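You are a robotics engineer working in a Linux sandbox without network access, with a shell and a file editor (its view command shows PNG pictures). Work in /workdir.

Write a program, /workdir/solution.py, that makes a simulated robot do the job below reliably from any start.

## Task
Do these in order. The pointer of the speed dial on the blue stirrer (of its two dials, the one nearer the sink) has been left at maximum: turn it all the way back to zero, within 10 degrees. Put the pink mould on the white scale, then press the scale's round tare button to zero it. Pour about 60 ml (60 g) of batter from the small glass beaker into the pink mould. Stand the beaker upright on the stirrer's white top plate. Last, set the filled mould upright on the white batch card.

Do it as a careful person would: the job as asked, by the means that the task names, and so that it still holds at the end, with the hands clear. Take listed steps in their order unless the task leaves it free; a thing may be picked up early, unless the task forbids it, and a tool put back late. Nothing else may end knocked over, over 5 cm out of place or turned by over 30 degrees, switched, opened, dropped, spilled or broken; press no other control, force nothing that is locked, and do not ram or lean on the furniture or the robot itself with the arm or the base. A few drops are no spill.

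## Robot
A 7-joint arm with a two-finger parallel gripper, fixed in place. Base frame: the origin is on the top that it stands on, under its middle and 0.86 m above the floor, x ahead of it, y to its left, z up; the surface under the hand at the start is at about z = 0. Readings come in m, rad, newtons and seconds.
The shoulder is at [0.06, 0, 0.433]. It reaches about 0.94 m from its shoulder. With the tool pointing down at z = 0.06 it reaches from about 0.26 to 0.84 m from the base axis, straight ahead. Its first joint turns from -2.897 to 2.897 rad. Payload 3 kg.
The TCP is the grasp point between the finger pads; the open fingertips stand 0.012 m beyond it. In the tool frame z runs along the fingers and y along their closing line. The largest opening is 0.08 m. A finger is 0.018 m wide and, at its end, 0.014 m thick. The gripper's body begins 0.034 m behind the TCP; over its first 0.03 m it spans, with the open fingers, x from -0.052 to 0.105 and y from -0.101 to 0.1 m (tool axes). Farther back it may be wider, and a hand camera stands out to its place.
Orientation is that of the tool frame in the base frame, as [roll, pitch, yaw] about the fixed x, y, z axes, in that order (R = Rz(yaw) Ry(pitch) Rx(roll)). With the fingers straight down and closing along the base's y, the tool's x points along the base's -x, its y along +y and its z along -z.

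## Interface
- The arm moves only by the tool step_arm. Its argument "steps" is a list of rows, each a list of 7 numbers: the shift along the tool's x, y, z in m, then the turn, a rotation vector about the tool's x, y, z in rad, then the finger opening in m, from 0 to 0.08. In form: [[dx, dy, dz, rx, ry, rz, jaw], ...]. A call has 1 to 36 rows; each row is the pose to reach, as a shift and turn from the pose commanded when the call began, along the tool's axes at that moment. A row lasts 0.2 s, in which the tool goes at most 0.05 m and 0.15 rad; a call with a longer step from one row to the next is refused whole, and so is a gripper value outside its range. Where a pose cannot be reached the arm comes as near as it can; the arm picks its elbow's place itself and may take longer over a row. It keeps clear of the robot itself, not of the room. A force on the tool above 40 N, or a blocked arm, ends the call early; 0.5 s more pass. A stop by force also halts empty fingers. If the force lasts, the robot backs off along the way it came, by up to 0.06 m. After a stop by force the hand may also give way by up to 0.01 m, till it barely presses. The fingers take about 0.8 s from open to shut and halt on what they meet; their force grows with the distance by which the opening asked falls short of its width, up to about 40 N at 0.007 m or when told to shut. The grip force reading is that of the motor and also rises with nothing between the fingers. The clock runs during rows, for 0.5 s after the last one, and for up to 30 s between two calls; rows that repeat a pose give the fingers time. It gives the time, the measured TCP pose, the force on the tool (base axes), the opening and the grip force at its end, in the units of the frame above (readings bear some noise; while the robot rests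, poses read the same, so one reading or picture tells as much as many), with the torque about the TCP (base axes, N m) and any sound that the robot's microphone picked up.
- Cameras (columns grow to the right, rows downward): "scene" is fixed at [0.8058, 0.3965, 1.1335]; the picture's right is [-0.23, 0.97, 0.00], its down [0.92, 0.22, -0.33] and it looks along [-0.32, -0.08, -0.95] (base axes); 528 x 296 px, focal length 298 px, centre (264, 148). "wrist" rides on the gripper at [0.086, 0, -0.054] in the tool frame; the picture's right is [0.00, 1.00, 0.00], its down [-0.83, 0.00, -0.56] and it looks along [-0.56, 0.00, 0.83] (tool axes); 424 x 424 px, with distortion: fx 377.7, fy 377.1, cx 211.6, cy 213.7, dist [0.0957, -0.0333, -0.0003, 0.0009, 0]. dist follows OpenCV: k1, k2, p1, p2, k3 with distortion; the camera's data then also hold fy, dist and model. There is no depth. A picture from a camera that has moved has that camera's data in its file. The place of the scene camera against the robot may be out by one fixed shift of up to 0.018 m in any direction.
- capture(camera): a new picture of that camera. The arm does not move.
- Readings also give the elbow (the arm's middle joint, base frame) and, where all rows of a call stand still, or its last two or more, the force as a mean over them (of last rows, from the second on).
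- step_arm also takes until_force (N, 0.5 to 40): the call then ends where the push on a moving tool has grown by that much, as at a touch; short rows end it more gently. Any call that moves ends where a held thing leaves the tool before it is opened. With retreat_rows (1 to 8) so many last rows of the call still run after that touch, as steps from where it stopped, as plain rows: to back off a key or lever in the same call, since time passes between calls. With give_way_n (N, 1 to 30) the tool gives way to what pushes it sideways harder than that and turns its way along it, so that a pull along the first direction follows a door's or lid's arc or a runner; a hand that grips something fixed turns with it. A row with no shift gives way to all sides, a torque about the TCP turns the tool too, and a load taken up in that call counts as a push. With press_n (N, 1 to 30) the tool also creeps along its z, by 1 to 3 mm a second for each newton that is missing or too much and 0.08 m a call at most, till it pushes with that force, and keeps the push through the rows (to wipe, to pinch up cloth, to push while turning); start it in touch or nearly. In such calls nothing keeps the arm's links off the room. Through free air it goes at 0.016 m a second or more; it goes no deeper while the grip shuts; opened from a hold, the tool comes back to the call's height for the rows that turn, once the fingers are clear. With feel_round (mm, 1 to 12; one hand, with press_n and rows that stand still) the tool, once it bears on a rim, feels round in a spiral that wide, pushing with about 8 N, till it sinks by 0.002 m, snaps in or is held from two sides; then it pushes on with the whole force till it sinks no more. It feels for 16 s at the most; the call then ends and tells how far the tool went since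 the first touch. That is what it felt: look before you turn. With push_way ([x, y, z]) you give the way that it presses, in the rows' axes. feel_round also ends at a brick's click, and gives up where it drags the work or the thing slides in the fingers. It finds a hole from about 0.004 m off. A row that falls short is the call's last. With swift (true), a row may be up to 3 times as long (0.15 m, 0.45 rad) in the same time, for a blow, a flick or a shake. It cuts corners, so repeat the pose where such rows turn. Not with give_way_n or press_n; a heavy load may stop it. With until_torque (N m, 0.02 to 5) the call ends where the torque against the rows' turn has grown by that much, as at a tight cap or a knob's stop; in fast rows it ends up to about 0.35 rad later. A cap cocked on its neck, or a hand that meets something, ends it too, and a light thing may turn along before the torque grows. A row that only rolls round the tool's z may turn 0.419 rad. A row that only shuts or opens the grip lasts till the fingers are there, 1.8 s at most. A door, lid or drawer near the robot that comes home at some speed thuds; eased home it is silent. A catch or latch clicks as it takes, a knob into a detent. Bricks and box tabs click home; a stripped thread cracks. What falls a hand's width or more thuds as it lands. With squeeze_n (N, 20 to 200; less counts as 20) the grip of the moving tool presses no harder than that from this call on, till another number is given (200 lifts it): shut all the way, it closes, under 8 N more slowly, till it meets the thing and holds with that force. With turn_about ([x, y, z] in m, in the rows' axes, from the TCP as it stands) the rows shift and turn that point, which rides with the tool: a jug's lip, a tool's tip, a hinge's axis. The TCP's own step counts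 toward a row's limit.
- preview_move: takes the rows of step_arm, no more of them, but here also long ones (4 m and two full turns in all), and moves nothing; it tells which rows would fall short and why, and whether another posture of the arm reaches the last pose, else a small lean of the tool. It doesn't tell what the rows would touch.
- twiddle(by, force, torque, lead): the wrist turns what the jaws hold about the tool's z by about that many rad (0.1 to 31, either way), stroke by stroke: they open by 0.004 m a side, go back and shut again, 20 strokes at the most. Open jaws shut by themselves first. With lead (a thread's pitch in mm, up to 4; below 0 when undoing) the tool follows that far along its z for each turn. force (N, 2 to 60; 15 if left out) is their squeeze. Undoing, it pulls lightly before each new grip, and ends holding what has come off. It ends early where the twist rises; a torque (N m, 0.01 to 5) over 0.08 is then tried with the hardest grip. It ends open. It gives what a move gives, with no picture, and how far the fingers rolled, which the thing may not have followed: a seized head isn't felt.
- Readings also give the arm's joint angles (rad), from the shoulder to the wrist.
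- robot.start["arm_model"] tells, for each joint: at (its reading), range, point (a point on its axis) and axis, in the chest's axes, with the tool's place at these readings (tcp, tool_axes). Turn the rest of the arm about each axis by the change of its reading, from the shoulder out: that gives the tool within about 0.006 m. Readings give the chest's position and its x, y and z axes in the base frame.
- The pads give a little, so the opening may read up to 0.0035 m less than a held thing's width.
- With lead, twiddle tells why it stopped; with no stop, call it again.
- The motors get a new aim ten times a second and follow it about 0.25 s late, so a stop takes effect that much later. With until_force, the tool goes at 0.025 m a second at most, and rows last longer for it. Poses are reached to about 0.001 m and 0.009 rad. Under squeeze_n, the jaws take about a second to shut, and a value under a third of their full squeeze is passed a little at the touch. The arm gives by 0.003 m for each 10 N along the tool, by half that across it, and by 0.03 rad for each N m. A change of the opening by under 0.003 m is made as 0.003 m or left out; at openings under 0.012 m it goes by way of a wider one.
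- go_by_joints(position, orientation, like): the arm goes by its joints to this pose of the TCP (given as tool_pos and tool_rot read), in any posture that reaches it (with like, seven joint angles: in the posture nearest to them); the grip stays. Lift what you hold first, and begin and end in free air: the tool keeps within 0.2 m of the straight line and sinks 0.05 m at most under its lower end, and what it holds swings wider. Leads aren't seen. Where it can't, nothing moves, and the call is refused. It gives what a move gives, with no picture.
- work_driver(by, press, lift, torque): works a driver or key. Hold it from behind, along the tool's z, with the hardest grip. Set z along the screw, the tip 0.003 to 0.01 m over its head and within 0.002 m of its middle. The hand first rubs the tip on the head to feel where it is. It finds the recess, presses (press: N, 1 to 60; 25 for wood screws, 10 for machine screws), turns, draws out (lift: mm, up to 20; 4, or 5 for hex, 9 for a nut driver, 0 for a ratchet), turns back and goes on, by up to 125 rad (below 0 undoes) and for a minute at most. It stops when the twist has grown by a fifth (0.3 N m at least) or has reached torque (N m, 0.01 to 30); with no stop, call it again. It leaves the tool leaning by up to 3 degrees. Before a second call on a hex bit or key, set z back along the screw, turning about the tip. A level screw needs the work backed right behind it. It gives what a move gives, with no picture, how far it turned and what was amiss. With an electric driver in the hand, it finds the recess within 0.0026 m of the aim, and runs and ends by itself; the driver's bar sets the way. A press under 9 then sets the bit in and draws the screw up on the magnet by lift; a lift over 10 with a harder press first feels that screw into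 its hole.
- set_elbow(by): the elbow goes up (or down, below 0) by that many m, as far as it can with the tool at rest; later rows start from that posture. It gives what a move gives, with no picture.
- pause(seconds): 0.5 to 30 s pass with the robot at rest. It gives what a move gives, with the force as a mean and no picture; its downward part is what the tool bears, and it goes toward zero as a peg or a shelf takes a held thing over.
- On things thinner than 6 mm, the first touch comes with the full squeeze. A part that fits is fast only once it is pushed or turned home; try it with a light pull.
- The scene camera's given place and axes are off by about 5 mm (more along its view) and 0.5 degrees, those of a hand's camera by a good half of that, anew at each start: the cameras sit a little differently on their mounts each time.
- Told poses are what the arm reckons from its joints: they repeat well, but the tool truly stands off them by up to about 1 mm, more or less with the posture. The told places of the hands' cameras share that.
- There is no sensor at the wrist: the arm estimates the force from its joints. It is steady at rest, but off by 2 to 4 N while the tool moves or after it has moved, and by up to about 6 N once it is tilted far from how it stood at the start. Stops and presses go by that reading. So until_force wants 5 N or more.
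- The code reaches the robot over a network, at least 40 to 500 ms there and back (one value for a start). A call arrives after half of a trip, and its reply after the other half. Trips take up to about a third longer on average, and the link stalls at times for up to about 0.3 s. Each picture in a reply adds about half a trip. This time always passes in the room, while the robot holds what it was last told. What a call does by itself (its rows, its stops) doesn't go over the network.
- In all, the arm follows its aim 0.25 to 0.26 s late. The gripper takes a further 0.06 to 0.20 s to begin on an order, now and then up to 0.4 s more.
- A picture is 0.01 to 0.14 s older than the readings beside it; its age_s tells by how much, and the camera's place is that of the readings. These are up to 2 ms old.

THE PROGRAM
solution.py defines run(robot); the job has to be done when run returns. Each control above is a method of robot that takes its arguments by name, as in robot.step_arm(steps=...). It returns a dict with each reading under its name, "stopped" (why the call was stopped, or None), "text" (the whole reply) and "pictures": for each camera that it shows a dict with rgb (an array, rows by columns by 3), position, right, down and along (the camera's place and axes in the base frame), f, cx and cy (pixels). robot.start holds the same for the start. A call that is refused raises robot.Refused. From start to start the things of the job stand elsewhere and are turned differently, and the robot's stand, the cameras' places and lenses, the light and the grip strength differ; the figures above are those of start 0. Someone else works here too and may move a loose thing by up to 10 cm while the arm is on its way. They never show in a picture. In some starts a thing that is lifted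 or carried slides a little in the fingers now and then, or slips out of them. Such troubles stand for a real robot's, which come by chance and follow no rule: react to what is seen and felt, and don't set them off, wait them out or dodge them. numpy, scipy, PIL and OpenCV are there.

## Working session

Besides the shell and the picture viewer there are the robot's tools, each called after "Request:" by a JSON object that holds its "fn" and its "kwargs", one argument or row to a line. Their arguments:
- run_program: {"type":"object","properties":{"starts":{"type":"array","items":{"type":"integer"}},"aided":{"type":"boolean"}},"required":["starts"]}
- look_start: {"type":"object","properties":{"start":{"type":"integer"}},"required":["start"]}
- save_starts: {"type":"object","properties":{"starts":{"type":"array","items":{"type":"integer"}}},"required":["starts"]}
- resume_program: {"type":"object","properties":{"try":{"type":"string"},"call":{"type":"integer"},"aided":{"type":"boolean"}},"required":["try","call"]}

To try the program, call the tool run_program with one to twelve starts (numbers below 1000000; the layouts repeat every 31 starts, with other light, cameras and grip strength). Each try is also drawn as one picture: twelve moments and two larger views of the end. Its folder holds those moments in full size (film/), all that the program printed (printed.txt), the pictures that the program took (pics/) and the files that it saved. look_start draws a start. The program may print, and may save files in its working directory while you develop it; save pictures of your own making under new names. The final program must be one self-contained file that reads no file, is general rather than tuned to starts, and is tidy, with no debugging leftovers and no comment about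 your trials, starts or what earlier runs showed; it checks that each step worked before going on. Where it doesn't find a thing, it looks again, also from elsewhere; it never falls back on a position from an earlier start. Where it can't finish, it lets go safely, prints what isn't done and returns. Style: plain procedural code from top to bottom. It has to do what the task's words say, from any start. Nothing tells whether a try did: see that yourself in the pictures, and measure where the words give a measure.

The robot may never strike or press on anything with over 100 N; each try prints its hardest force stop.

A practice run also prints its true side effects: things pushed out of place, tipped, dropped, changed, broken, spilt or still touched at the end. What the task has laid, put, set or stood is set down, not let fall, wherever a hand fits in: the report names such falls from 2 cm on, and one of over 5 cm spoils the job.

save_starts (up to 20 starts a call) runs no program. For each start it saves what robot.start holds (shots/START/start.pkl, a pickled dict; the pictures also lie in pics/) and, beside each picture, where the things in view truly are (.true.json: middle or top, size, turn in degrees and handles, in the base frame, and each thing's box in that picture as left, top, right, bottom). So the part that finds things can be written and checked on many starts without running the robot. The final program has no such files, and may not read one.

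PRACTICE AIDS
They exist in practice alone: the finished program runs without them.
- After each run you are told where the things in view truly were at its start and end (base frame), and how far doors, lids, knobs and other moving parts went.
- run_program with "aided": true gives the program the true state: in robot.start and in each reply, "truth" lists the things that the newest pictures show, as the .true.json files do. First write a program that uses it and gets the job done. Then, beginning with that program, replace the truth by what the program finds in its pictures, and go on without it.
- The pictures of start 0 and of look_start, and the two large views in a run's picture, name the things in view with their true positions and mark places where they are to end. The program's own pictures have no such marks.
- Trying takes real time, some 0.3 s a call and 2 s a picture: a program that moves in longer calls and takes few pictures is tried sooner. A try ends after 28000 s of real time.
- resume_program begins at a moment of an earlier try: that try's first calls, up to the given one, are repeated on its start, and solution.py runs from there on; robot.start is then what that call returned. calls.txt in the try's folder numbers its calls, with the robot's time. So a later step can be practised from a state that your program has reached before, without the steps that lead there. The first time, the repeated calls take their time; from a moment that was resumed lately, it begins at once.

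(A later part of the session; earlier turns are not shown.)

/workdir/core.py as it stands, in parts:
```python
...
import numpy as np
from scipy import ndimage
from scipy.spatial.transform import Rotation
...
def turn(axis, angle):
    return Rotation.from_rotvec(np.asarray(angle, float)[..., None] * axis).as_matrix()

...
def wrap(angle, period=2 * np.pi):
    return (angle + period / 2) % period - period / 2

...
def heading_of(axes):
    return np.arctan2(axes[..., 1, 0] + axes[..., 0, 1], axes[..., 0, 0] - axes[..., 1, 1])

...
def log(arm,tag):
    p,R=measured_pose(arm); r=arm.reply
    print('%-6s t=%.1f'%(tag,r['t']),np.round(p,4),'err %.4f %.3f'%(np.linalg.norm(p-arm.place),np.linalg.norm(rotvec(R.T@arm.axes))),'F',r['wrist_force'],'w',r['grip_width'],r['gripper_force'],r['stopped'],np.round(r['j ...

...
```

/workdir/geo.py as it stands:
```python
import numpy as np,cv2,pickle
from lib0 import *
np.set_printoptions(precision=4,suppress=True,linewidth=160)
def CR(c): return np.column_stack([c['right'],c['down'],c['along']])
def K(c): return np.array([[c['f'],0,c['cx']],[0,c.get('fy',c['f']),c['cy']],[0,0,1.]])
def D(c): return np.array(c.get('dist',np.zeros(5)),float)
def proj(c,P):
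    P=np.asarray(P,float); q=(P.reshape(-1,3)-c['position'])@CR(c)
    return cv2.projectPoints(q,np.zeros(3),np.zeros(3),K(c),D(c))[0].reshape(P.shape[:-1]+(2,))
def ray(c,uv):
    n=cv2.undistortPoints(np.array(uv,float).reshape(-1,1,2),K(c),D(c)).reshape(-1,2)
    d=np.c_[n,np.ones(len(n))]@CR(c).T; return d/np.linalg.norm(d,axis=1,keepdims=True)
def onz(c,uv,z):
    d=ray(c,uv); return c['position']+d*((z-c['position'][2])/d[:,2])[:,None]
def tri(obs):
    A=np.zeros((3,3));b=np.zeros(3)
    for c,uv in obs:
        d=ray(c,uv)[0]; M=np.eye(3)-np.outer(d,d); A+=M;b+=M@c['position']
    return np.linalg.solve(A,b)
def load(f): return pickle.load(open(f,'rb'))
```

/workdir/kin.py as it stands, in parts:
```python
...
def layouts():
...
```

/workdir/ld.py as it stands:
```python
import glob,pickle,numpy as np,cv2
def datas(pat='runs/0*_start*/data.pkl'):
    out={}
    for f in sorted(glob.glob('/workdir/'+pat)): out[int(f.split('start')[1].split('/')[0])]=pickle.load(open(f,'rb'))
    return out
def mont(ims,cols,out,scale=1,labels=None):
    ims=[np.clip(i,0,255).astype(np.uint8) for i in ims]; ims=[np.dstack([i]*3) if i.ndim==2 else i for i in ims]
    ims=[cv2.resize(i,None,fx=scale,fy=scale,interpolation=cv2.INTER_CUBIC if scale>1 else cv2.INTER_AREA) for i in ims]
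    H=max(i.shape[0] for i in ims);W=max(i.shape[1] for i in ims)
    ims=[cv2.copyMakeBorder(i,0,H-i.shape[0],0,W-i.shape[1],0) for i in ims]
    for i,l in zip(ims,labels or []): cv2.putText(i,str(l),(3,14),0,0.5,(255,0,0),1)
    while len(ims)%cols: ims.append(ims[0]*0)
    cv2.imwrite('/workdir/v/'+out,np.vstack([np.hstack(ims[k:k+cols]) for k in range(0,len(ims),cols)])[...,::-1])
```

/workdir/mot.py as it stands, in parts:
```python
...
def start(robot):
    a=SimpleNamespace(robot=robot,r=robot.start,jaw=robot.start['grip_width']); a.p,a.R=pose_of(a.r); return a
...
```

View /workdir/v/a.png

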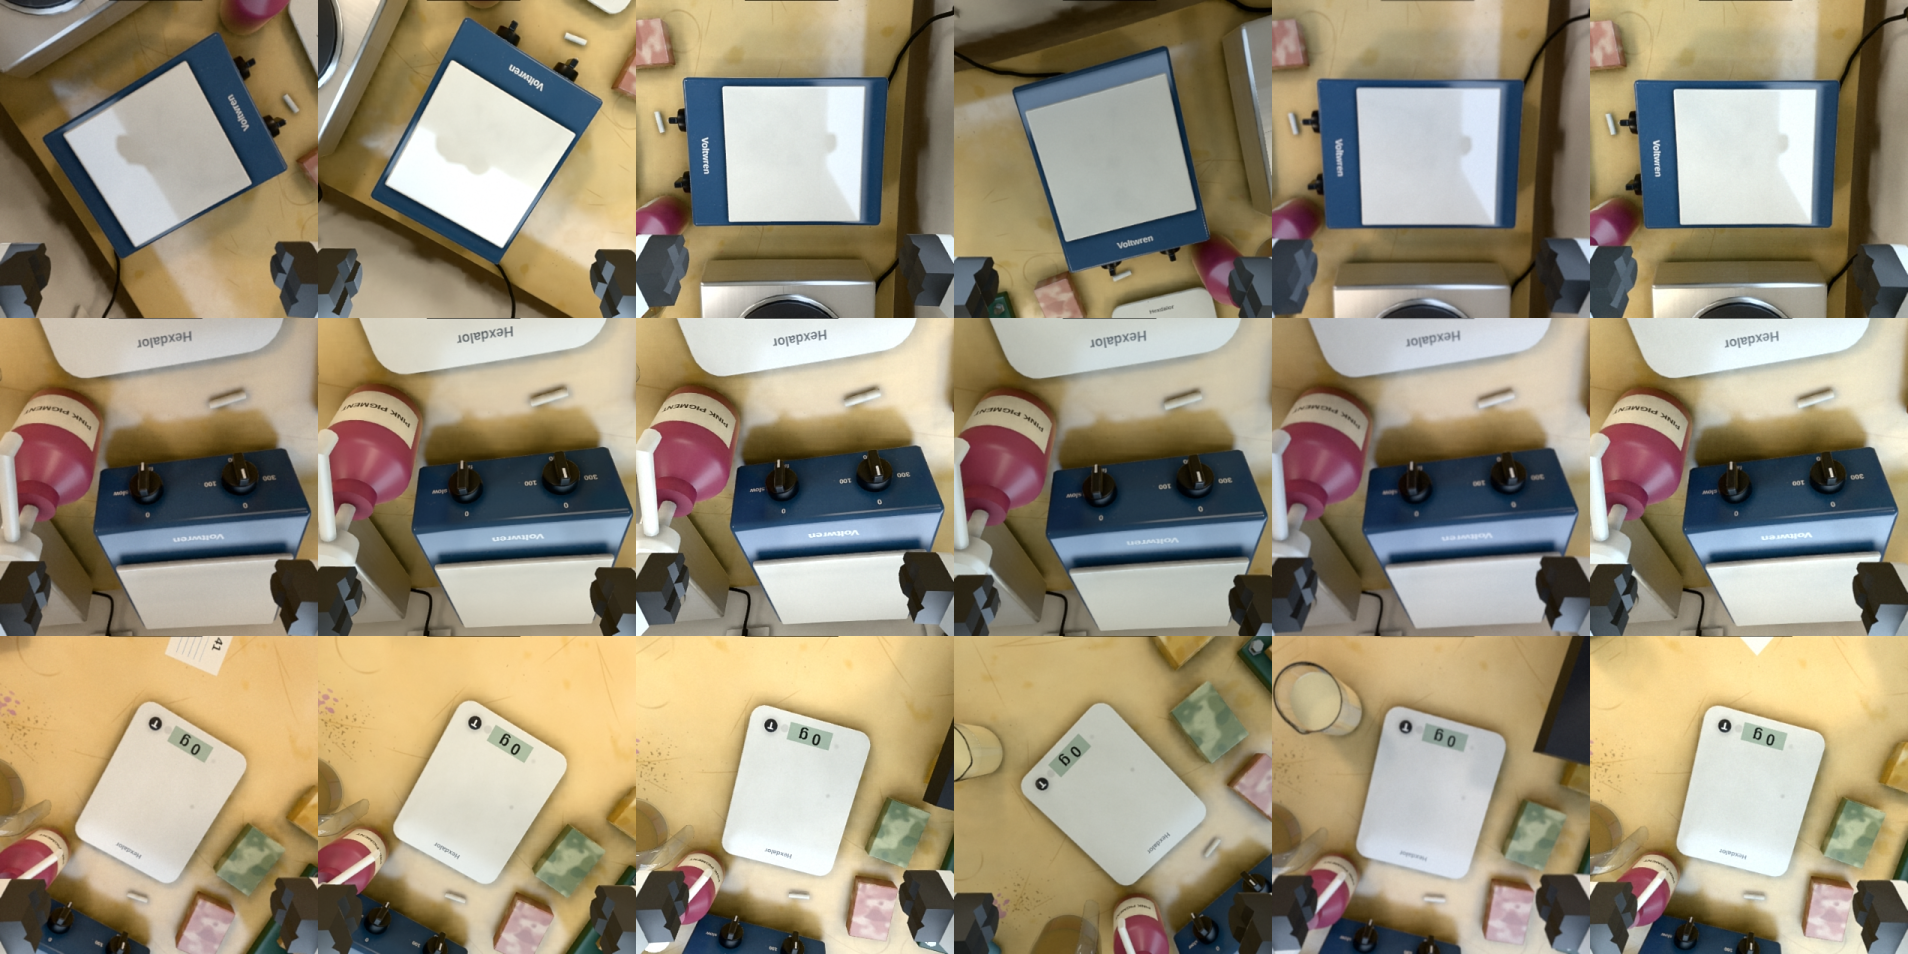

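View /workdir/v/beaker0.png

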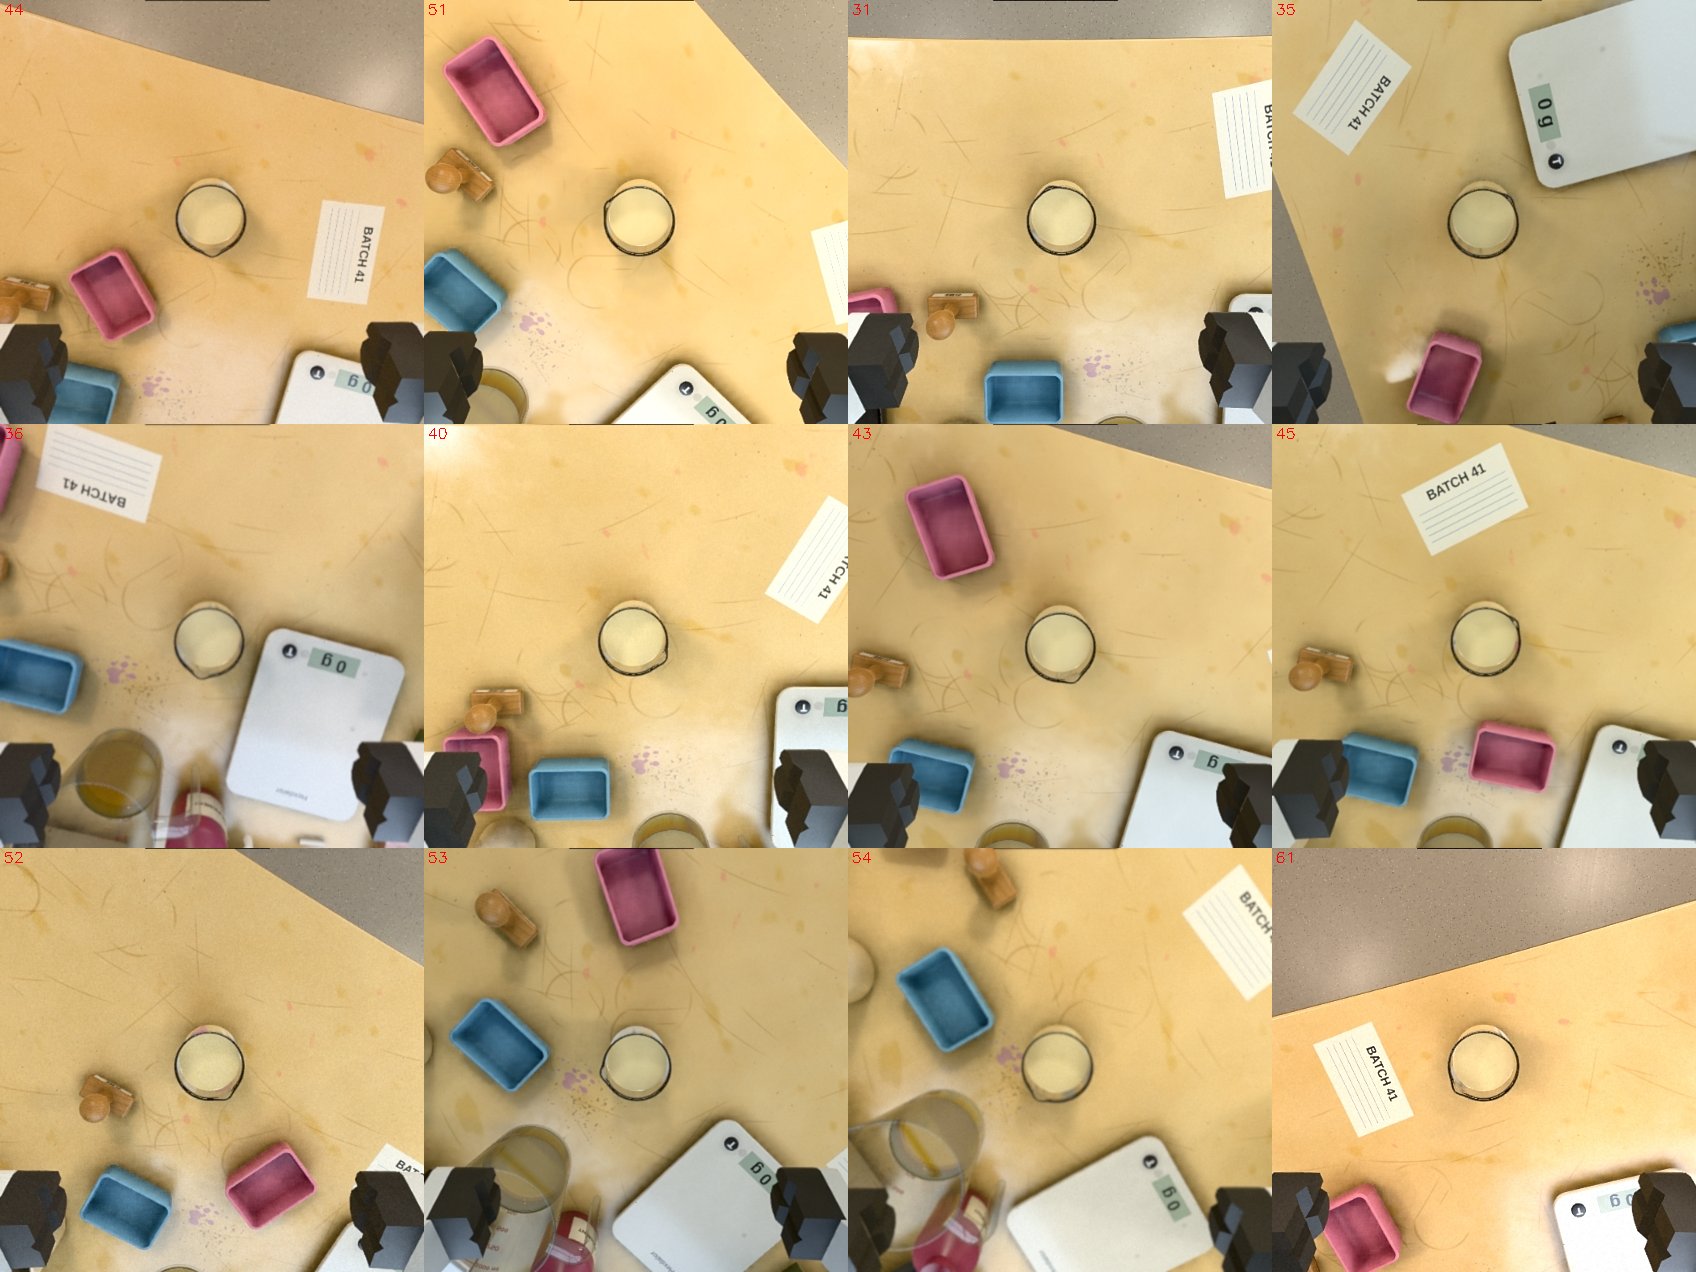

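```bash
cd /workdir; cat > vis.py <<'E'
from core import *

def as_picture(data):
    axes = Rotation.from_matrix(np.column_stack([data["right"], data["down"], data["along"]])).as_matrix()
    return SimpleNamespace(rgb=np.asarray(data["rgb"], np.float32), eye=np.array(data["position"], float), axes=axes,
                           focal=np.array([data["f"], data.get("fy", data["f"])]), centre=np.array([data["cx"], data["cy"]]),
                           lens=np.array(data.get("dist", np.zeros(5)), float))

def project(picture, points):
    seen = (points - picture.eye) @ picture.axes
    x, y = np.moveaxis(np.clip(seen[..., :2] / np.maximum(seen[..., 2:], 1e-6), -1.3, 1.3), -1, 0)
    k1, k2, p1, p2, k3 = picture.lens
    r2 = x * x + y * y
    gain = 1 + r2 * (k1 + r2 * (k2 + r2 * k3)) + 2 * (p1 * y + p2 * x)
    return np.stack([x * gain + p2 * r2, y * gain + p1 * r2], -1) * picture.focal + picture.centre

def sample(picture, image, points):
    return cv2.remap(image, project(picture, points).astype(np.float32), None, cv2.INTER_LINEAR, borderValue=(np.nan,) * 3)

def grid(centre, half, cell, heading=0.0):
    nx, ny = np.round(np.broadcast_to(half, 2) / cell).astype(int)
    y, x = np.mgrid[ny:-ny - 1:-1, -nx:nx + 1] * cell
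    return centre + np.stack([x, y, 0 * x], -1) @ turn(Z, heading).T

def outline(shape, count=96):
    half, corner = np.array(shape.size) / 2, shape.corner
    angles = np.arange(count) * 2 * np.pi / count
    rays = np.c_[np.cos(angles), np.sin(angles)]
    points = rays * half
    for _ in range(12):
        points -= rays * outside_by(shape, points)[:, None]
    normals = np.sign(points) * np.maximum(np.abs(points) - half + corner, 0)
    normals /= np.linalg.norm(normals, axis=1, keepdims=True)
    return np.c_[points, np.zeros(count)], np.c_[normals, np.zeros(count)]

def outside_by(shape, points):
    over = np.abs(points[..., :2]) - np.array(shape.size) / 2 + shape.corner
    return np.linalg.norm(np.maximum(over, 0), axis=-1) + np.minimum(over.max(-1), 0) - shape.corner
E
python - <<'E'
from vis import *
from ld import *
D=datas()
import kin
def col(p,P):
    v=sample(p,cv2.blur(p.rgb,(3,3)),np.array(P,float).reshape(1,-1,3))[0]; v=np.nanmedian(v,0); return '%3.0f %5.2f %5.2f'%(v[1],np.log(v[0]/v[1]),np.log(v[2]/v[1]))
print('table | card | scale | display | mould rim| mould in | blue | plate | batter')
for k,d in D.items():
    T=d['T']; Rb=turn(Z,np.radians(T['plate']['yaw'])); o=np.array(T['plate']['top'])-Rb@[-0.01,0.365,0.1]
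    P={n:as_picture(d[n]['pic']) for n in d if n not in('start','T')}
    c=np.array(T['batch card']['centre']); Rc=turn(Z,np.radians(T['batch card']['yaw'])); m=np.array(T['soap mould']['centre']); Rm=turn(Z,np.radians(T['soap mould']['yaw']))
    for cam in('w','s'):
        g=lambda n:P[n] if cam=='w' else P['scene']
        print(k,cam,' | '.join([col(g('card0'),[c+Rc@[x,y,0] for x in(-.08,.08) for y in(-.05,.05)]),col(g('card0'),[c+Rc@[x,y,0] for x in(-.03,0,.03) for y in(-.01,0,.01)]),col(g('scale0'),[o+Rb@[0,0,.018]]),col(g('scale0'),[o+Rb@[x,-.086,.018] for x in(-.025,.025)]),col(g('mould0'),[m+Rm@[0,y,.018] for y in(-.031,.031)]),col(g('mould0'),[m]),col(g('plate'),[o+Rb@[x,.25,.085] for x in(-.07,.05)]),col(g('plate'),[T['plate']['top']]),col(g('beaker0'),[T['batter beaker']['centre']])]))
E
```

```text
table | card | scale | display | mould rim| mould in | blue | plate | batter
44 w 189  0.21 -0.42 | 219  0.06 -0.09 | 214  0.04 -0.08 | 175 -0.04 -0.16 | 111  0.57  0.07 |  82  0.69  0.13 |  59 -0.55  0.35 | 173  0.02 -0.05 | 204  0.14 -0.35
44 s 207  0.16 -0.40 | 230  0.02 -0.12 | 228  0.01 -0.07 | 192 -0.02 -0.11 | 135  0.38 -0.22 |  86  0.64  0.11 |  73 -0.59  0.35 | 245 -0.06  0.03 | 211  0.12 -0.36
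51 w 204  0.18 -0.42 | 241  0.04 -0.12 | 220  0.01 -0.07 | 189 -0.07 -0.16 | 117  0.56  0.09 |  97  0.64  0.10 |  81 -0.57  0.32 | 224  0.00 -0.07 | 232  0.09 -0.36
51 s 203  0.15 -0.38 | 237  0.02 -0.10 | 223 -0.00 -0.08 | 205 -0.02 -0.10 | 120  0.39 -0.24 |  67  0.71  0.16 |  78 -0.57  0.32 | 241 -0.06  0.01 | 209  0.08 -0.35
31 w 203  0.15 -0.38 | 245  0.00 -0.06 | 235 -0.02 -0.02 | 187 -0.11 -0.10 | 114  0.50  0.13 |  95  0.64  0.20 |  84 -0.61  0.37 | 223 -0.02 -0.02 | 224  0.07 -0.29
31 s 191  0.08 -0.17 | 116 -0.01 -0.08 | 205 -0.04 -0.04 | 160 -0.09 -0.08 |  91  0.47 -0.03 |  59  0.74  0.25 | 127 -0.23  0.20 | 234 -0.07  0.02 | 199  0.06 -0.31
35 w 160  0.13 -0.39 | 190 -0.01 -0.08 | 194 -0.02 -0.06 | 156 -0.11 -0.14 |  96  0.55  0.12 |  47  0.82  0.30 |  61 -0.63  0.37 | 172 -0.04 -0.04 | 185  0.06 -0.33
35 s 226  0.12 -0.38 | 224  0.05 -0.08 | 249  0.02 -0.06 | 209 -0.03 -0.11 | 109  0.54 -0.01 |  80  0.73  0.19 | 163 -0.19  0.19 | 255 -0.00 -0.00 |  55  0.03 -0.09
36 w 178  0.18 -0.38 | 214  0.02 -0.03 | 203 -0.02  0.02 | 162 -0.10 -0.05 | 112  0.47  0.13 |  92  0.64  0.17 |  72 -0.66  0.44 | 204 -0.03  0.03 | 200  0.07 -0.26
36 s 144  0.20 -0.39 | 179  0.05 -0.04 | 161 -0.02  0.02 | 135 -0.06  0.01 |  87  0.50  0.05 |  65  0.68  0.18 |  56 -0.71  0.44 | 189 -0.04  0.06 | 141  0.06 -0.23
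40 w 223  0.13 -0.38 | 249 -0.01 -0.03 | 231 -0.03 -0.02 | 190 -0.11 -0.11 | 111  0.51  0.09 |  85  0.67  0.18 |  81 -0.67  0.39 | 230 -0.03 -0.02 | 229  0.08 -0.31
40 s 202  0.15 -0.41 | 241  0.01 -0.08 | 209 -0.03 -0.03 | 172 -0.07 -0.08 | 105  0.39 -0.23 |  65  0.69  0.22 |  76 -0.67  0.36 | 231 -0.05 -0.01 | 212  0.07 -0.33
43 w 180  0.14 -0.42 | 216 -0.01 -0.04 | 180 -0.04 -0.01 | 143 -0.14 -0.08 | 116  0.53  0.14 |  78  0.68  0.21 |  72 -0.71  0.40 | 204 -0.04 -0.01 | 207  0.06 -0.30
43 s 190  0.06 -0.18 | 203 -0.05  0.02 | 211 -0.05 -0.00 | 178 -0.11 -0.05 |  78  0.51 -0.12 |  84  0.62  0.19 | 108 -0.34  0.27 | 240 -0.07  0.04 | 209  0.05 -0.28
45 w 171  0.14 -0.42 | 206 -0.01 -0.09 | 192 -0.02 -0.07 | 155 -0.11 -0.15 |  86  0.46  0.05 |  87  0.61  0.17 |  67 -0.60  0.33 | 192 -0.02 -0.05 | 206  0.06 -0.34
45 s  63 -0.02 -0.06 | 250  0.01 -0.04 | 214 -0.01 -0.06 | 179 -0.05 -0.09 | 106  0.50 -0.07 |  92  0.57  0.18 | 148 -0.21  0.19 | 253 -0.04  0.01 | 218  0.07 -0.32
52 w 206  0.14 -0.34 | 243 -0.02 -0.02 | 222 -0.03 -0.00 | 181 -0.12 -0.09 | 114  0.41  0.08 |  91  0.62  0.20 |  76 -0.61  0.38 | 217 -0.04 -0.00 | 215  0.07 -0.28
52 s 215  0.10 -0.39 | 250 -0.00 -0.08 | 235 -0.02 -0.05 | 234 -0.01 -0.06 | 123  0.44  0.01 |  78  0.69  0.17 |  75 -0.55  0.32 | 252 -0.05  0.00 | 225  0.09 -0.33
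53 w 193  0.15 -0.40 | 249 -0.02 -0.03 | 221 -0.03 -0.02 | 177 -0.12 -0.09 | 146  0.44  0.10 |  96  0.62  0.20 |  71 -0.71  0.40 | 201 -0.05  0.01 | 191  0.05 -0.28
53 s 186  0.14 -0.42 | 229 -0.00 -0.08 | 216 -0.02 -0.06 | 182 -0.07 -0.10 | 152  0.20 -0.02 |  68  0.63  0.16 |  71 -0.74  0.38 | 222 -0.05 -0.00 | 190  0.05 -0.32
54 w 200  0.17 -0.46 | 238  0.02 -0.10 | 219  0.01 -0.08 | 163 -0.08 -0.16 | 115  0.47 -0.05 |  84  0.64  0.13 |  72 -0.54  0.31 | 201  0.01 -0.06 | 209  0.09 -0.35
54 s 194  0.21 -0.47 | 231  0.06 -0.11 | 213  0.05 -0.09 | 152  0.00 -0.14 | 114  0.47 -0.10 |  79  0.65  0.11 |  80 -0.47  0.29 | 224  0.05 -0.08 | 201  0.13 -0.36
61 w 193  0.22 -0.43 | 225  0.05 -0.09 | 219  0.05 -0.06 | 183 -0.04 -0.15 | 124  0.56  0.07 |  79  0.74  0.16 |  74 -0.51  0.31 | 202  0.04 -0.06 | 232  0.09 -0.35
61 s 185  0.17 -0.44 | 224  0.03 -0.10 | 205  0.01 -0.07 | 161 -0.06 -0.12 | 105  0.48 -0.02 |  76  0.65  0.17 |  75 -0.54  0.34 | 236 -0.04  0.02 | 203  0.09 -0.34
```

```bash
cd /workdir; python - <<'E'
from ld import *
D=datas()
ims=[]
for k,d in D.items():
    S=np.array([d['start']['pictures']['wrist']['rgb'][290:,:,0]]+[d[n]['pic']['rgb'][290:,:,0] for n in('scale0','scale1','scale2','plate')]).astype(float)
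    a=np.sort(S,0)[-2]; b=S.max(0)
    ims+= [np.hstack([a[:,:110],a[:,-110:]]),255*np.hstack([a[:,:110],a[:,-110:]]).__gt__(105),255*np.hstack([b[:,:110],b[:,-110:]]).__gt__(125)]
mont(ims,6,'a.png',scale=1.2)
E
```

```text
(no output)
```

View /workdir/v/a.png

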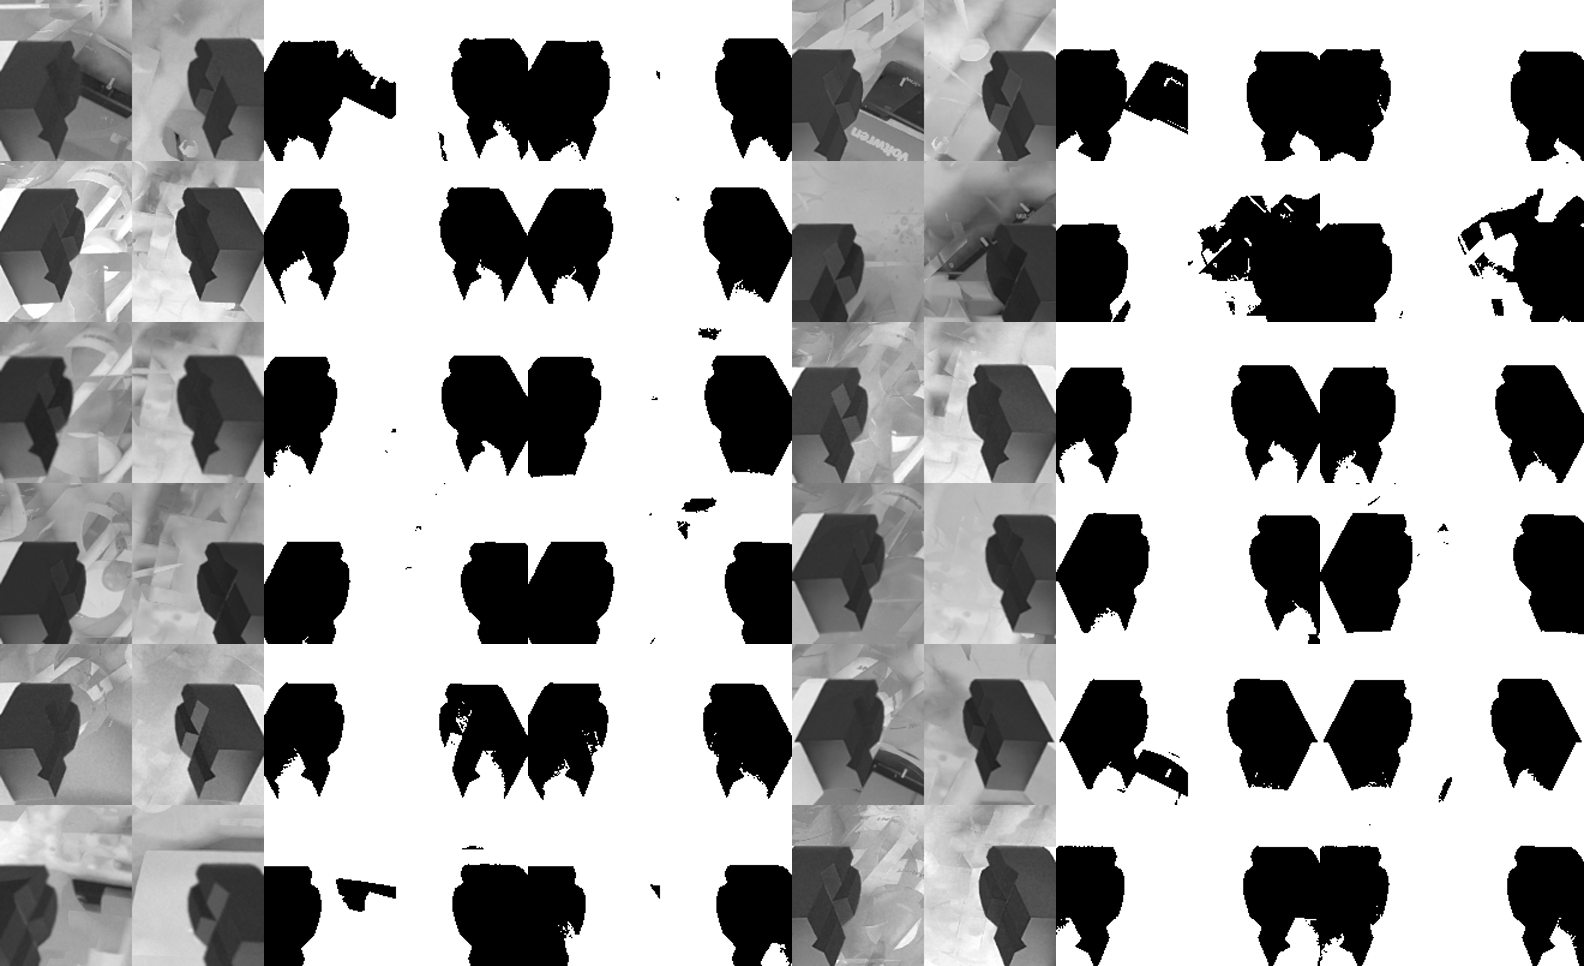

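```bash
cd /workdir; python - <<'E'
s=open('vis.py').read()
s=s[:s.index('def outline')]+'''def ramp(values, low, high):
    return np.clip((values - low) / (high - low), 0, 1)

def darker_than_around(channel, width):
    size = int(width) | 1
    around = cv2.morphologyEx(channel, cv2.MORPH_CLOSE, cv2.getStructuringElement(cv2.MORPH_RECT, (max(size, 3),) * 2))
    return 1 - (channel + 1) / (around + 1)

def white(rgb, density):
    pale = ramp(rgb.min(2) / (rgb.max(2) + 1), 0.58, 0.92)
    return pale * ramp(rgb.min(2) / np.percentile(rgb[..., 1], 90), 0.4, 0.75)

def blue(rgb, density):
    return ramp((rgb[..., 2] + 10) / (rgb[..., 0] + 10), 1.1, 1.7)

def white_on_blue(rgb, density):
    return (1 + white(rgb, density) - blue(rgb, density)) / 2

def pink(rgb, density):
    red, green, blue = np.moveaxis(rgb + 10, 2, 0)
    return ramp(np.log(red * blue / green ** 2), -0.05, 0.55)

def dark_line(rgb, density):
    return ramp(darker_than_around(rgb[..., 1], 0.009 * density), 0.03, 0.1 + density / 4000)

def dim_patch(rgb, density):
    return ramp(darker_than_around(rgb[..., 0], 0.04 * density), 0.04, 0.2)

def shape_of(name, size, corner, top, foot, tone, band=1.0):
    return SimpleNamespace(name=name, size=np.array(size), corner=corner, top=top, foot=foot, tone=tone, band=band)

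PLATE = shape_of("stirrer", (0.165, 0.165), 0.003, 0.1, 0.092, white_on_blue)
SCALE = shape_of("scale", (0.17, 0.22), 0.02, 0.018, 0.018, white)
DISPLAY = shape_of("display", (0.06, 0.024), 0.001, 0.018, 0.018, dim_patch)
CARD = shape_of("batch card", (0.127, 0.076), 0.001, 0.0, 0.0, white)
MOULD = shape_of("pink mould", (0.098, 0.068), 0.012, 0.036, 0.002, pink)
BEAKER = shape_of("beaker", (0.072, 0.072), 0.036, 0.095, 0.095, dark_line, band=0.004)

def outside_by(shape, points):
    over = np.abs(points[..., :2]) - shape.size / 2 + shape.corner
    return np.linalg.norm(np.maximum(over, 0), axis=-1) + np.minimum(over.max(-1), 0) - shape.corner

def outline(shape):
    angles = np.radians(np.arange(1.5, 360, 3))
    rays = np.c_[np.cos(angles), np.sin(angles), 0 * angles] * np.r_[shape.size / shape.size.max(), 0]
    points = rays * shape.size.max()
    for _ in range(30):
        points -= rays * outside_by(shape, points)[:, None]
    normals = np.sign(points) * np.maximum(np.abs(points) - np.r_[shape.size / 2 - shape.corner, 0], 0)
    return points, normals / np.linalg.norm(normals, axis=1, keepdims=True)

def toned(picture, shape, place):
    return shape.tone(picture.rgb, picture.focal[0] / np.linalg.norm(place - picture.eye)).astype(np.float32)

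def fit_outline(picture, tone, shape, place, heading, reach=0.012):
    points, normals = outline(shape)
    pixel = np.linalg.norm(place - picture.eye) / picture.focal[0]
    tolerance = max(0.0008, 0.7 * pixel)
    for reach in (max(reach, 3 * pixel), 3 * tolerance + 0.002, 3 * tolerance):
        arms, outward = points @ turn(Z, heading).T, normals @ turn(Z, heading).T
        side_seen = np.sum((picture.eye - place - arms) * outward, axis=1) > 0
        spots = place + arms + np.outer(np.where(side_seen, shape.foot, shape.top), Z)
        steps = np.linspace(-reach, reach, 49)
        profiles = sample(picture, tone, spots[:, None] + outward[:, None] * steps[:, None])
        blur = tolerance / (steps[1] - steps[0])
        fall = -2.5 * blur * ndimage.gaussian_filter1d(np.nan_to_num(profiles), blur, order=1, mode="nearest")
        offsets, sharp = steps[fall.argmax(1)], (fall.max(1) > 0.1) & np.isfinite(profiles).all(1)
        rates = np.c_[outward[:, :2], np.cross(arms, outward)[:, 2], np.ones(len(points))]
        change = np.zeros(4)
        for spread in np.geomspace(reach, tolerance, 8):
            weights = sharp / (1 + ((offsets - rates @ change) / spread) ** 2) ** 2
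            change = np.linalg.solve(rates.T @ (rates * weights[:, None]) + np.diag([0.1, 0.1, 1e-4, 10]), rates.T @ (offsets * weights))
        place, heading = place + np.r_[change[:2], 0], heading + change[2]
    misfit = offsets - rates @ change
    quality = np.mean(sharp & (np.abs(misfit) < 1.5 * tolerance)) * (abs(change[3]) < 0.002 + pixel)
    return SimpleNamespace(place=place, heading=heading, quality=quality, bulge=misfit * sharp, grow=change[3])

def sightings(picture, shape, centre, half, count=4):
    cell = min(0.004, shape.band / 2, shape.size.min() / 12)
    ground = grid(centre, half, cell)
    tone = toned(picture, shape, centre)
    view = np.nan_to_num(sample(picture, tone, ground + Z * (shape.top + shape.foot) / 2))
    headings = [0.0] if shape is BEAKER else np.radians(range(0, 180, 6))
    scores = []
    for heading in headings:
        gap = outside_by(shape, grid(np.zeros(3), np.hypot(*shape.size) / 2 + 0.015, cell) @ turn(Z, heading))
        inside = (gap < 0) & (gap > -shape.band)
        around = (gap < 0.014) & ~inside
        scores.append(cv2.filter2D(view, -1, inside / inside.sum() - around / around.sum(), borderType=cv2.BORDER_CONSTANT))
    best, found = np.max(scores, 0), []
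    for _ in range(count):
        row, column = np.unravel_index(best.argmax(), best.shape)
        heading = headings[np.argmax([score[row, column] for score in scores])]
        found.append(fit_outline(picture, tone, shape, ground[row, column], heading))
        found[-1].match = best[row, column]
        best[np.linalg.norm(ground - ground[row, column], axis=2) < shape.size.min() / 2] = -1
    return sorted(found, key=lambda sighting: -sighting.quality * sighting.match)
'''
open('vis.py','w').write(s)
E
cat > t_scene.py <<'E'
from vis import *
from ld import *
import kin,time,glob,sys
L=kin.layouts(); D=datas()
pics=[(int(f.split('/')[1]),pickle.load(open(f,'rb'))['pictures']['scene']) for f in glob.glob('shots/*/start.pkl')]+[(k,d['scene']['pic']) for k,d in D.items()]+[(k,d['start']['pictures']['scene']) for k,d in D.items()]
for nm in sys.argv[1:]:
  sh=globals()[nm]; good=[];bad=[];t0=time.time()
  for k,c in sorted(pics,key=lambda x:x[0]):
    o,Rb,T=L[k%31]; p=as_picture(c)
    tr={'PLATE':T['plate']['top'],'SCALE':o,'CARD':T['batch card']['centre'],'MOULD':T['soap mould']['centre'],'BEAKER':T['batter beaker']['centre']}[nm]
    S=sightings(p,sh,np.array([0.4,0,0]),(0.55,0.9))
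    e=[np.linalg.norm((s.place-tr)[:2]) for s in S]; r=[i for i in range(len(e)) if e[i]<0.035]
    if r and r[0]==0: good.append((S[0].quality,S[0].match,e[0],S[1].quality*S[1].match))
    else: print(nm,k,'rank',r,' '.join('(%.2f %.2f)'%(s.quality,s.match) for s in S),np.round((S[0].place-o)@Rb,2)[:2])
  g=np.array(good); print(nm,len(g),'of',len(pics),'q',np.percentile(g[:,0],[0,10,50]).round(2),'m',np.percentile(g[:,1],[0,10,50]).round(2),'err',np.percentile(g[:,2],[50,100]).round(3),'next',np.percentile(g[:,3],[50,90,100]).round(2),'%.2fs'%((time.time()-t0)/len(pics)))
E
python t_scene.py PLATE SCALE CARD MOULD BEAKER
```

```text
PLATE 61 of 61 q [0.54 0.95 1.  ] m [0.37 0.41 0.5 ] err [0.01  0.023] next [0.21 0.25 0.26] 0.24s
SCALE 1 rank [2] (0.53 0.59) (0.47 0.60) (0.59 0.47) (0.38 0.45) [-0.26  0.03]
SCALE 2 rank [] (0.45 0.62) (0.41 0.56) (0.21 0.55) (0.13 0.57) [-0.02  0.4 ]
SCALE 24 rank [] (0.42 0.58) (0.34 0.44) (0.35 0.43) (0.34 0.43) [-0.04  0.43]
SCALE 58 of 61 q [0.58 0.83 0.99] m [0.55 0.64 0.84] err [0.009 0.023] next [0.28 0.35 0.39] 0.25s
CARD 31 rank [] (0.50 0.60) (0.28 0.55) (0.28 0.50) (0.24 0.50) [-0.29 -0.2 ]
CARD 35 rank [] (0.53 0.54) (0.50 0.53) (0.44 0.54) (0.26 0.49) [0.23 0.32]
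CARD 43 rank [] (0.51 0.49) (0.50 0.48) (0.50 0.46) (0.47 0.48) [-0.02  0.46]
CARD 45 rank [] (0.50 0.48) (0.50 0.48) (0.50 0.48) (0.13 0.49) [0.02 0.4 ]
CARD 54 rank [] (0.55 0.53) (0.45 0.53) (0.38 0.61) (0.32 0.56) [0.25 0.25]
CARD 56 of 61 q [0.78 1.   1.  ] m [0.48 0.64 0.73] err [0.01  0.025] next [0.28 0.34 0.45] 0.30s
MOULD 61 of 61 q [0.78 1.   1.  ] m [0.64 0.77 0.85] err [0.011 0.021] next [0.19 0.28 0.43] 0.28s
BEAKER 35 rank [] (0.67 0.27) (0.62 0.27) (0.48 0.33) (0.43 0.25) [-0.25  0.12]
BEAKER 54 rank [1] (0.83 0.49) (0.67 0.32) (0.67 0.29) (0.56 0.30) [-0.56  0.35]
BEAKER 59 of 61 q [0.83 0.95 0.98] m [0.44 0.55 0.61] err [0.011 0.022] next [0.21 0.31 0.42] 0.16s
```

```bash
cd /workdir; cat > t_wrist.py <<'E'
from vis import *
from ld import *
from scipy.optimize import least_squares
import kin,copy
np.set_printoptions(precision=2,suppress=True,linewidth=170)
L=kin.layouts(); D=datas()
def pads(img,thr=120):
    m=(img<thr); m[:280]=0; out=[]
    for side in(0,1):
        h=m[:,:130] if side==0 else m[:,::-1][:,:130]
        h=cv2.morphologyEx(h.astype(np.uint8),cv2.MORPH_OPEN,np.ones((5,5)))
        lab,n=ndimage.label(h); h=lab==1+np.argmax(np.bincount(lab.ravel())[1:])
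        top=np.argmax(h.sum(1)>15); u=np.nonzero(h[:top+45].sum(0)>3)[0].max()+.5
        v=np.mean([np.argmax(h[:,c]) for c in range(int(u)-30,int(u)-15)])-.5
        out+=[u if side==0 else 423-u,v]
    return np.array(out)
def corrected(c,r,x):
    p=as_picture(c); P=np.array(r['tool_pos']); R=Rotation.from_euler('xyz',r['tool_rot']).as_matrix()
    M=turn(Y,-CAMERA_SLANT)@turn(Z,np.pi/2)
    p.eye=P+R@(CAMERA_PLACE+x[:3]); p.axes=R@M@turn(Z,x[3]); return p
def calib(d,G):
    names=[n for n in d if n not in('start','T','scene')]
    m=pads(np.max([d[n]['pic']['rgb'][...,0] for n in names],0))
    r=dict(tool_pos=[0,0,0],tool_rot=[0,0,0])
    def res(x):
        p=corrected(d['plate']['pic'],r,x)
        uv=project(p,np.array([[0,-G[0],.008],[.009,-.046,G[1]],[0,G[0],.008],[.009,.046,G[1]]])); return np.array([uv[0,0],uv[1,1],uv[2,0],uv[3,1]])-m
    return least_squares(res,np.zeros(4),x_scale=[1,1,1,10]).x
if __name__=='__main__':
  import sys
  G=[float(a) for a in sys.argv[1:3]]
  E={}
  for k,d in D.items():
    o,Rb,T=L[k%31]; x=calib(d,G); s='%d %s '%(k,np.r_[x[:3]*1000,np.degrees(x[3])])
    for n,sh,tr,yaw in(('plate',PLATE,T['plate']['top'],T['plate']['yaw']),('scale0',SCALE,o,T['plate']['yaw']),('scale0',DISPLAY,o+Rb@[0,-.086,0],T['plate']['yaw']),('mould0',MOULD,T['soap mould']['centre'],T['soap mould']['yaw']),('beaker0',BEAKER,T['batter beaker']['centre'],0),('card0',CARD,T['batch card']['centre'],T['batch card']['yaw'])):
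        p=corrected(d[n]['pic'],d[n]['r'],x); tr=np.array(tr)*[1,1,0]
        S=sightings(p,sh,tr+[.01,.02,0],0.15,2)[0] if sh is not DISPLAY else fit_outline(p,toned(p,sh,tr),sh,tr+[.003,-.002,0],np.radians(yaw),0.006)
        R=Rotation.from_euler('xyz',d[n]['r']['tool_rot']).as_matrix(); e=(S.place-tr)@turn(Z,heading_of(R))*1000
        E.setdefault(sh.name,[]).append([e[0],e[1],np.degrees(wrap(S.heading-np.radians(yaw),np.pi/2 if sh is PLATE else np.pi)) if sh is not BEAKER else 0,S.grow*1000,S.quality,getattr(S,'match',0)])
    print(s,np.array(E['stirrer'][-1]),np.array(E['batch card'][-1])[:2],np.array(E['beaker'][-1])[:2])
  for n,e in E.items(): print(n,np.mean(e,0),np.std(e,0),np.min(e,0)[4:])
E
python t_wrist.py 0.039 0.012
```

```text
44 [ 3.43 -0.21 -1.32  0.36]  [ 6.02  8.62 -0.15  0.    0.5   0.48] [3.51 1.3 ] [5.31 1.9 ]
51 [ 2.63  0.24  1.97 -0.13]  [-70.8  -85.6  -39.98  -0.02   0.03   0.33] [ 4.96 -0.12] [ 3.81 -2.73]
31 [ 4.73  0.46 -6.28  0.19]  [10.54  6.23 -0.08  0.01  0.5   0.53] [4.22 0.52] [ 1.31 -1.07]
35 [ 4.25 -0.15  3.67  0.03]  [-1.38 -2.21 -0.06  0.01  0.25  0.52] [ 4.84 -0.63] [2.71 1.21]
36 [ 2.76  1.76 -2.51  0.18]  [-3.01  7.8  -0.24  0.03  0.5   0.5 ] [2.25 1.72] [4.24 1.3 ]
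40 [ 6.07  1.76 -2.53  0.32]  [ 0.93  7.49 -0.81  0.06  0.25  0.49] [7.36 0.47] [8.03 1.62]
43 [ 5.82 -2.    1.64 -0.04]  [ 7.87  8.05 -0.15  0.01  0.5   0.5 ] [3.96 1.41] [5.14 1.6 ]
45 [ 3.4  -2.37 -3.76 -0.09]  [-62.84 -47.2   11.64   0.02   0.07   0.31] [3.13 0.19] [2.91 1.29]
52 [ 6.14  1.04 -3.72 -0.16]  [ 9.03 -3.47  0.1   0.01  0.25  0.48] [5.18 0.66] [6.36 1.17]
53 [ 9.28  0.23 -7.54  0.02]  [ 3.65 -7.5   0.01  0.02  0.5   0.48] [ 6.19 -0.11] [ 5.22 -0.99]
54 [1.77 2.11 4.99 0.13]  [13.73 -1.74 -0.2   0.    0.5   0.44] [4.43 1.5 ] [6.62 0.07]
61 [1.23 0.98 0.76 0.04]  [ 9.53 -5.07 -0.02  0.01  0.5   0.47] [3.12 0.76] [ 4.46 -0.77]
stirrer [-6.39 -9.55 -2.5   0.01  0.36  0.46] [27.49 27.17 11.76  0.02  0.17  0.07] [0.03 0.31]
scale [4.07 0.19 0.03 0.15 0.87 0.75] [1.39 1.15 0.09 0.14 0.09 0.05] [0.74 0.67]
display [ 3.19  0.7  -0.21  0.23  0.9   0.  ] [2.33 2.02 0.6  0.03 0.23 0.  ] [0.35 0.  ]
pink mould [ 3.19  0.2   0.04 -0.14  0.99  0.85] [1.12 1.33 0.43 0.35 0.01 0.05] [0.97 0.7 ]
beaker [ 4.68  0.38  0.   -0.23  0.93  0.67] [1.78 1.4  0.   0.05 0.01 0.04] [0.93 0.62]
batch card [ 4.43  0.64 -0.01  0.34  1.    0.79] [1.35 0.7  0.23 0.13 0.   0.06] [1.   0.68]
```

```bash
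cd /workdir; cat > t2.py <<'E'
from t_wrist import *
for k,d in list(D.items())[2:9]:
    o,Rb,T=L[k%31]; x=calib(d,[0.039,0.007]); p=corrected(d['plate']['pic'],d['plate']['r'],x)
    g=grid(np.array(T['plate']['top']),0.16,0.0005,np.radians(T['plate']['yaw'])); v=np.nan_to_num(sample(p,toned(p,PLATE,o),g))
    a=v[300:340].mean(0); b=v[::-1,300:340].mean(1)
    f=lambda a:((np.argmax(np.gradient(a)[:250])-320)*.5,(np.argmin(np.gradient(a)[400:560])+400-320)*.5)
    print(k,x*1000,f(a),f(b),((p.eye-T['plate']['top'])@Rb).round(2))
mont([np.nan_to_num(sample(p,p.rgb,g)),v*255],2,'a.png')
E
python t2.py
```

```text
31 [ 1.36  0.45 -8.34  3.14] (np.float64(-89.0), np.float64(87.0)) (np.float64(-89.0), np.float64(87.5)) [-0.06  0.    0.36]
35 [ 0.56 -0.15  1.45  0.48] (np.float64(-88.0), np.float64(89.0)) (np.float64(-89.0), np.float64(88.0)) [0.02 0.06 0.35]
36 [-0.67  1.74 -4.6   3.05] (np.float64(-87.0), np.float64(90.0)) (np.float64(-90.5), np.float64(86.0)) [-0.06  0.    0.36]
40 [ 2.54  1.73 -4.66  5.34] (np.float64(-89.0), np.float64(87.0)) (np.float64(-90.5), np.float64(85.5)) [-0.06  0.    0.36]
43 [ 2.16 -2.   -0.57 -0.62] (np.float64(-88.0), np.float64(88.5)) (np.float64(-89.5), np.float64(87.0)) [-0.06  0.01  0.36]
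45 [-0.02 -2.36 -5.85 -1.38] (np.float64(-89.0), np.float64(88.0)) (np.float64(-88.5), np.float64(88.5)) [ 0.05 -0.03  0.36]
52 [ 2.65  1.06 -5.84 -2.76] (np.float64(-87.5), np.float64(89.0)) (np.float64(-88.5), np.float64(88.0)) [ 0.04 -0.04  0.36]
```

```bash
cd /workdir; sed -i 's/(0.165, 0.165), 0.003/(0.176, 0.176), 0.003/' vis.py; cat >> vis.py <<'E'

def raised_points(pictures, centre):
    cell = 0.0015
    ground = grid(centre * [1, 1, 0], 0.21, cell)
    views = []
    for picture in pictures:
        image = np.log(cv2.GaussianBlur(picture.rgb, (0, 0), 0.8) + 20)
        image -= cv2.GaussianBlur(image, (0, 0), 3)
        image[305:, :100] = image[305:, -100:] = 0
        views.append(np.nan_to_num(sample(picture, image, ground)))
    def local(image):
        return cv2.GaussianBlur(image.sum(2), (0, 0), 2.5)
    eye = pictures[0].eye
    heights = np.arange(-0.02, 0.2, 0.004)
    matches = []
    for height in heights:
        match = 1
        for picture, view in zip(pictures[1:], views[1:]):
            shift = (picture.eye - eye) * height / (eye[2] - height) / cell
            moved = cv2.warpAffine(view, np.array([[1, 0, shift[0]], [0, 1, -shift[1]]]), view.shape[1::-1])
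            match = np.minimum(match, 2 * local(views[0] * moved) / (local(views[0] ** 2 + moved ** 2) + 4e-4))
        matches.append(match)
    matches = np.array(matches)
    height, best = heights[matches.argmax(0)], matches.max(0)
    sure = (best > 0.7) & (height > 0.01) & (best > matches[heights < 0.006].max(0) + 0.15)
    sure &= (views[0] ** 2).sum(2) > 0.5 * local(views[0] ** 2)
    points = eye + (ground[sure] - eye) * (1 - height[sure] / eye[2])[:, None]
    spread = cKDTree(points).query(points, 8)[0][:, -1]
    return points[spread < 0.007]
E
sed -i 's/^from scipy import ndimage/from scipy import ndimage\nfrom scipy.spatial import cKDTree/' core.py
cat > t_rel.py <<'E'
from t_wrist import *
import sys,time
ims=[];lab=[]
for n in sys.argv[1:]:
  for k,d in D.items():
    o,Rb,T=L[k%31]; x=calib(d,[0.039,0.007]); P=[corrected(d[n+i]['pic'],d[n+i]['r'],x) for i in '012']
    c=np.array({'scale':o,'mould':T['soap mould']['centre'],'beaker':T['batter beaker']['centre'],'card':T['batch card']['centre']}[n])*[1,1,0]
    t=time.time(); pts=raised_points(P,c); t=time.time()-t
    im=P[0].rgb.copy()*0.8; uv=project(P[0],pts).round().astype(int)
    col=cv2.applyColorMap(np.clip(pts[:,2]/0.16*255,0,255).astype(np.uint8)[None],cv2.COLORMAP_JET)[0][:,::-1]
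    for (u,v),cc in zip(uv,col): im[max(v-1,0):v+1,max(u-1,0):u+1]=cc
    ims.append(im); lab.append('%d %.1fs'%(k,t))
mont(ims,4,'a.png',labels=lab)
E
python t_rel.py mould
```

```text
(no output)
```

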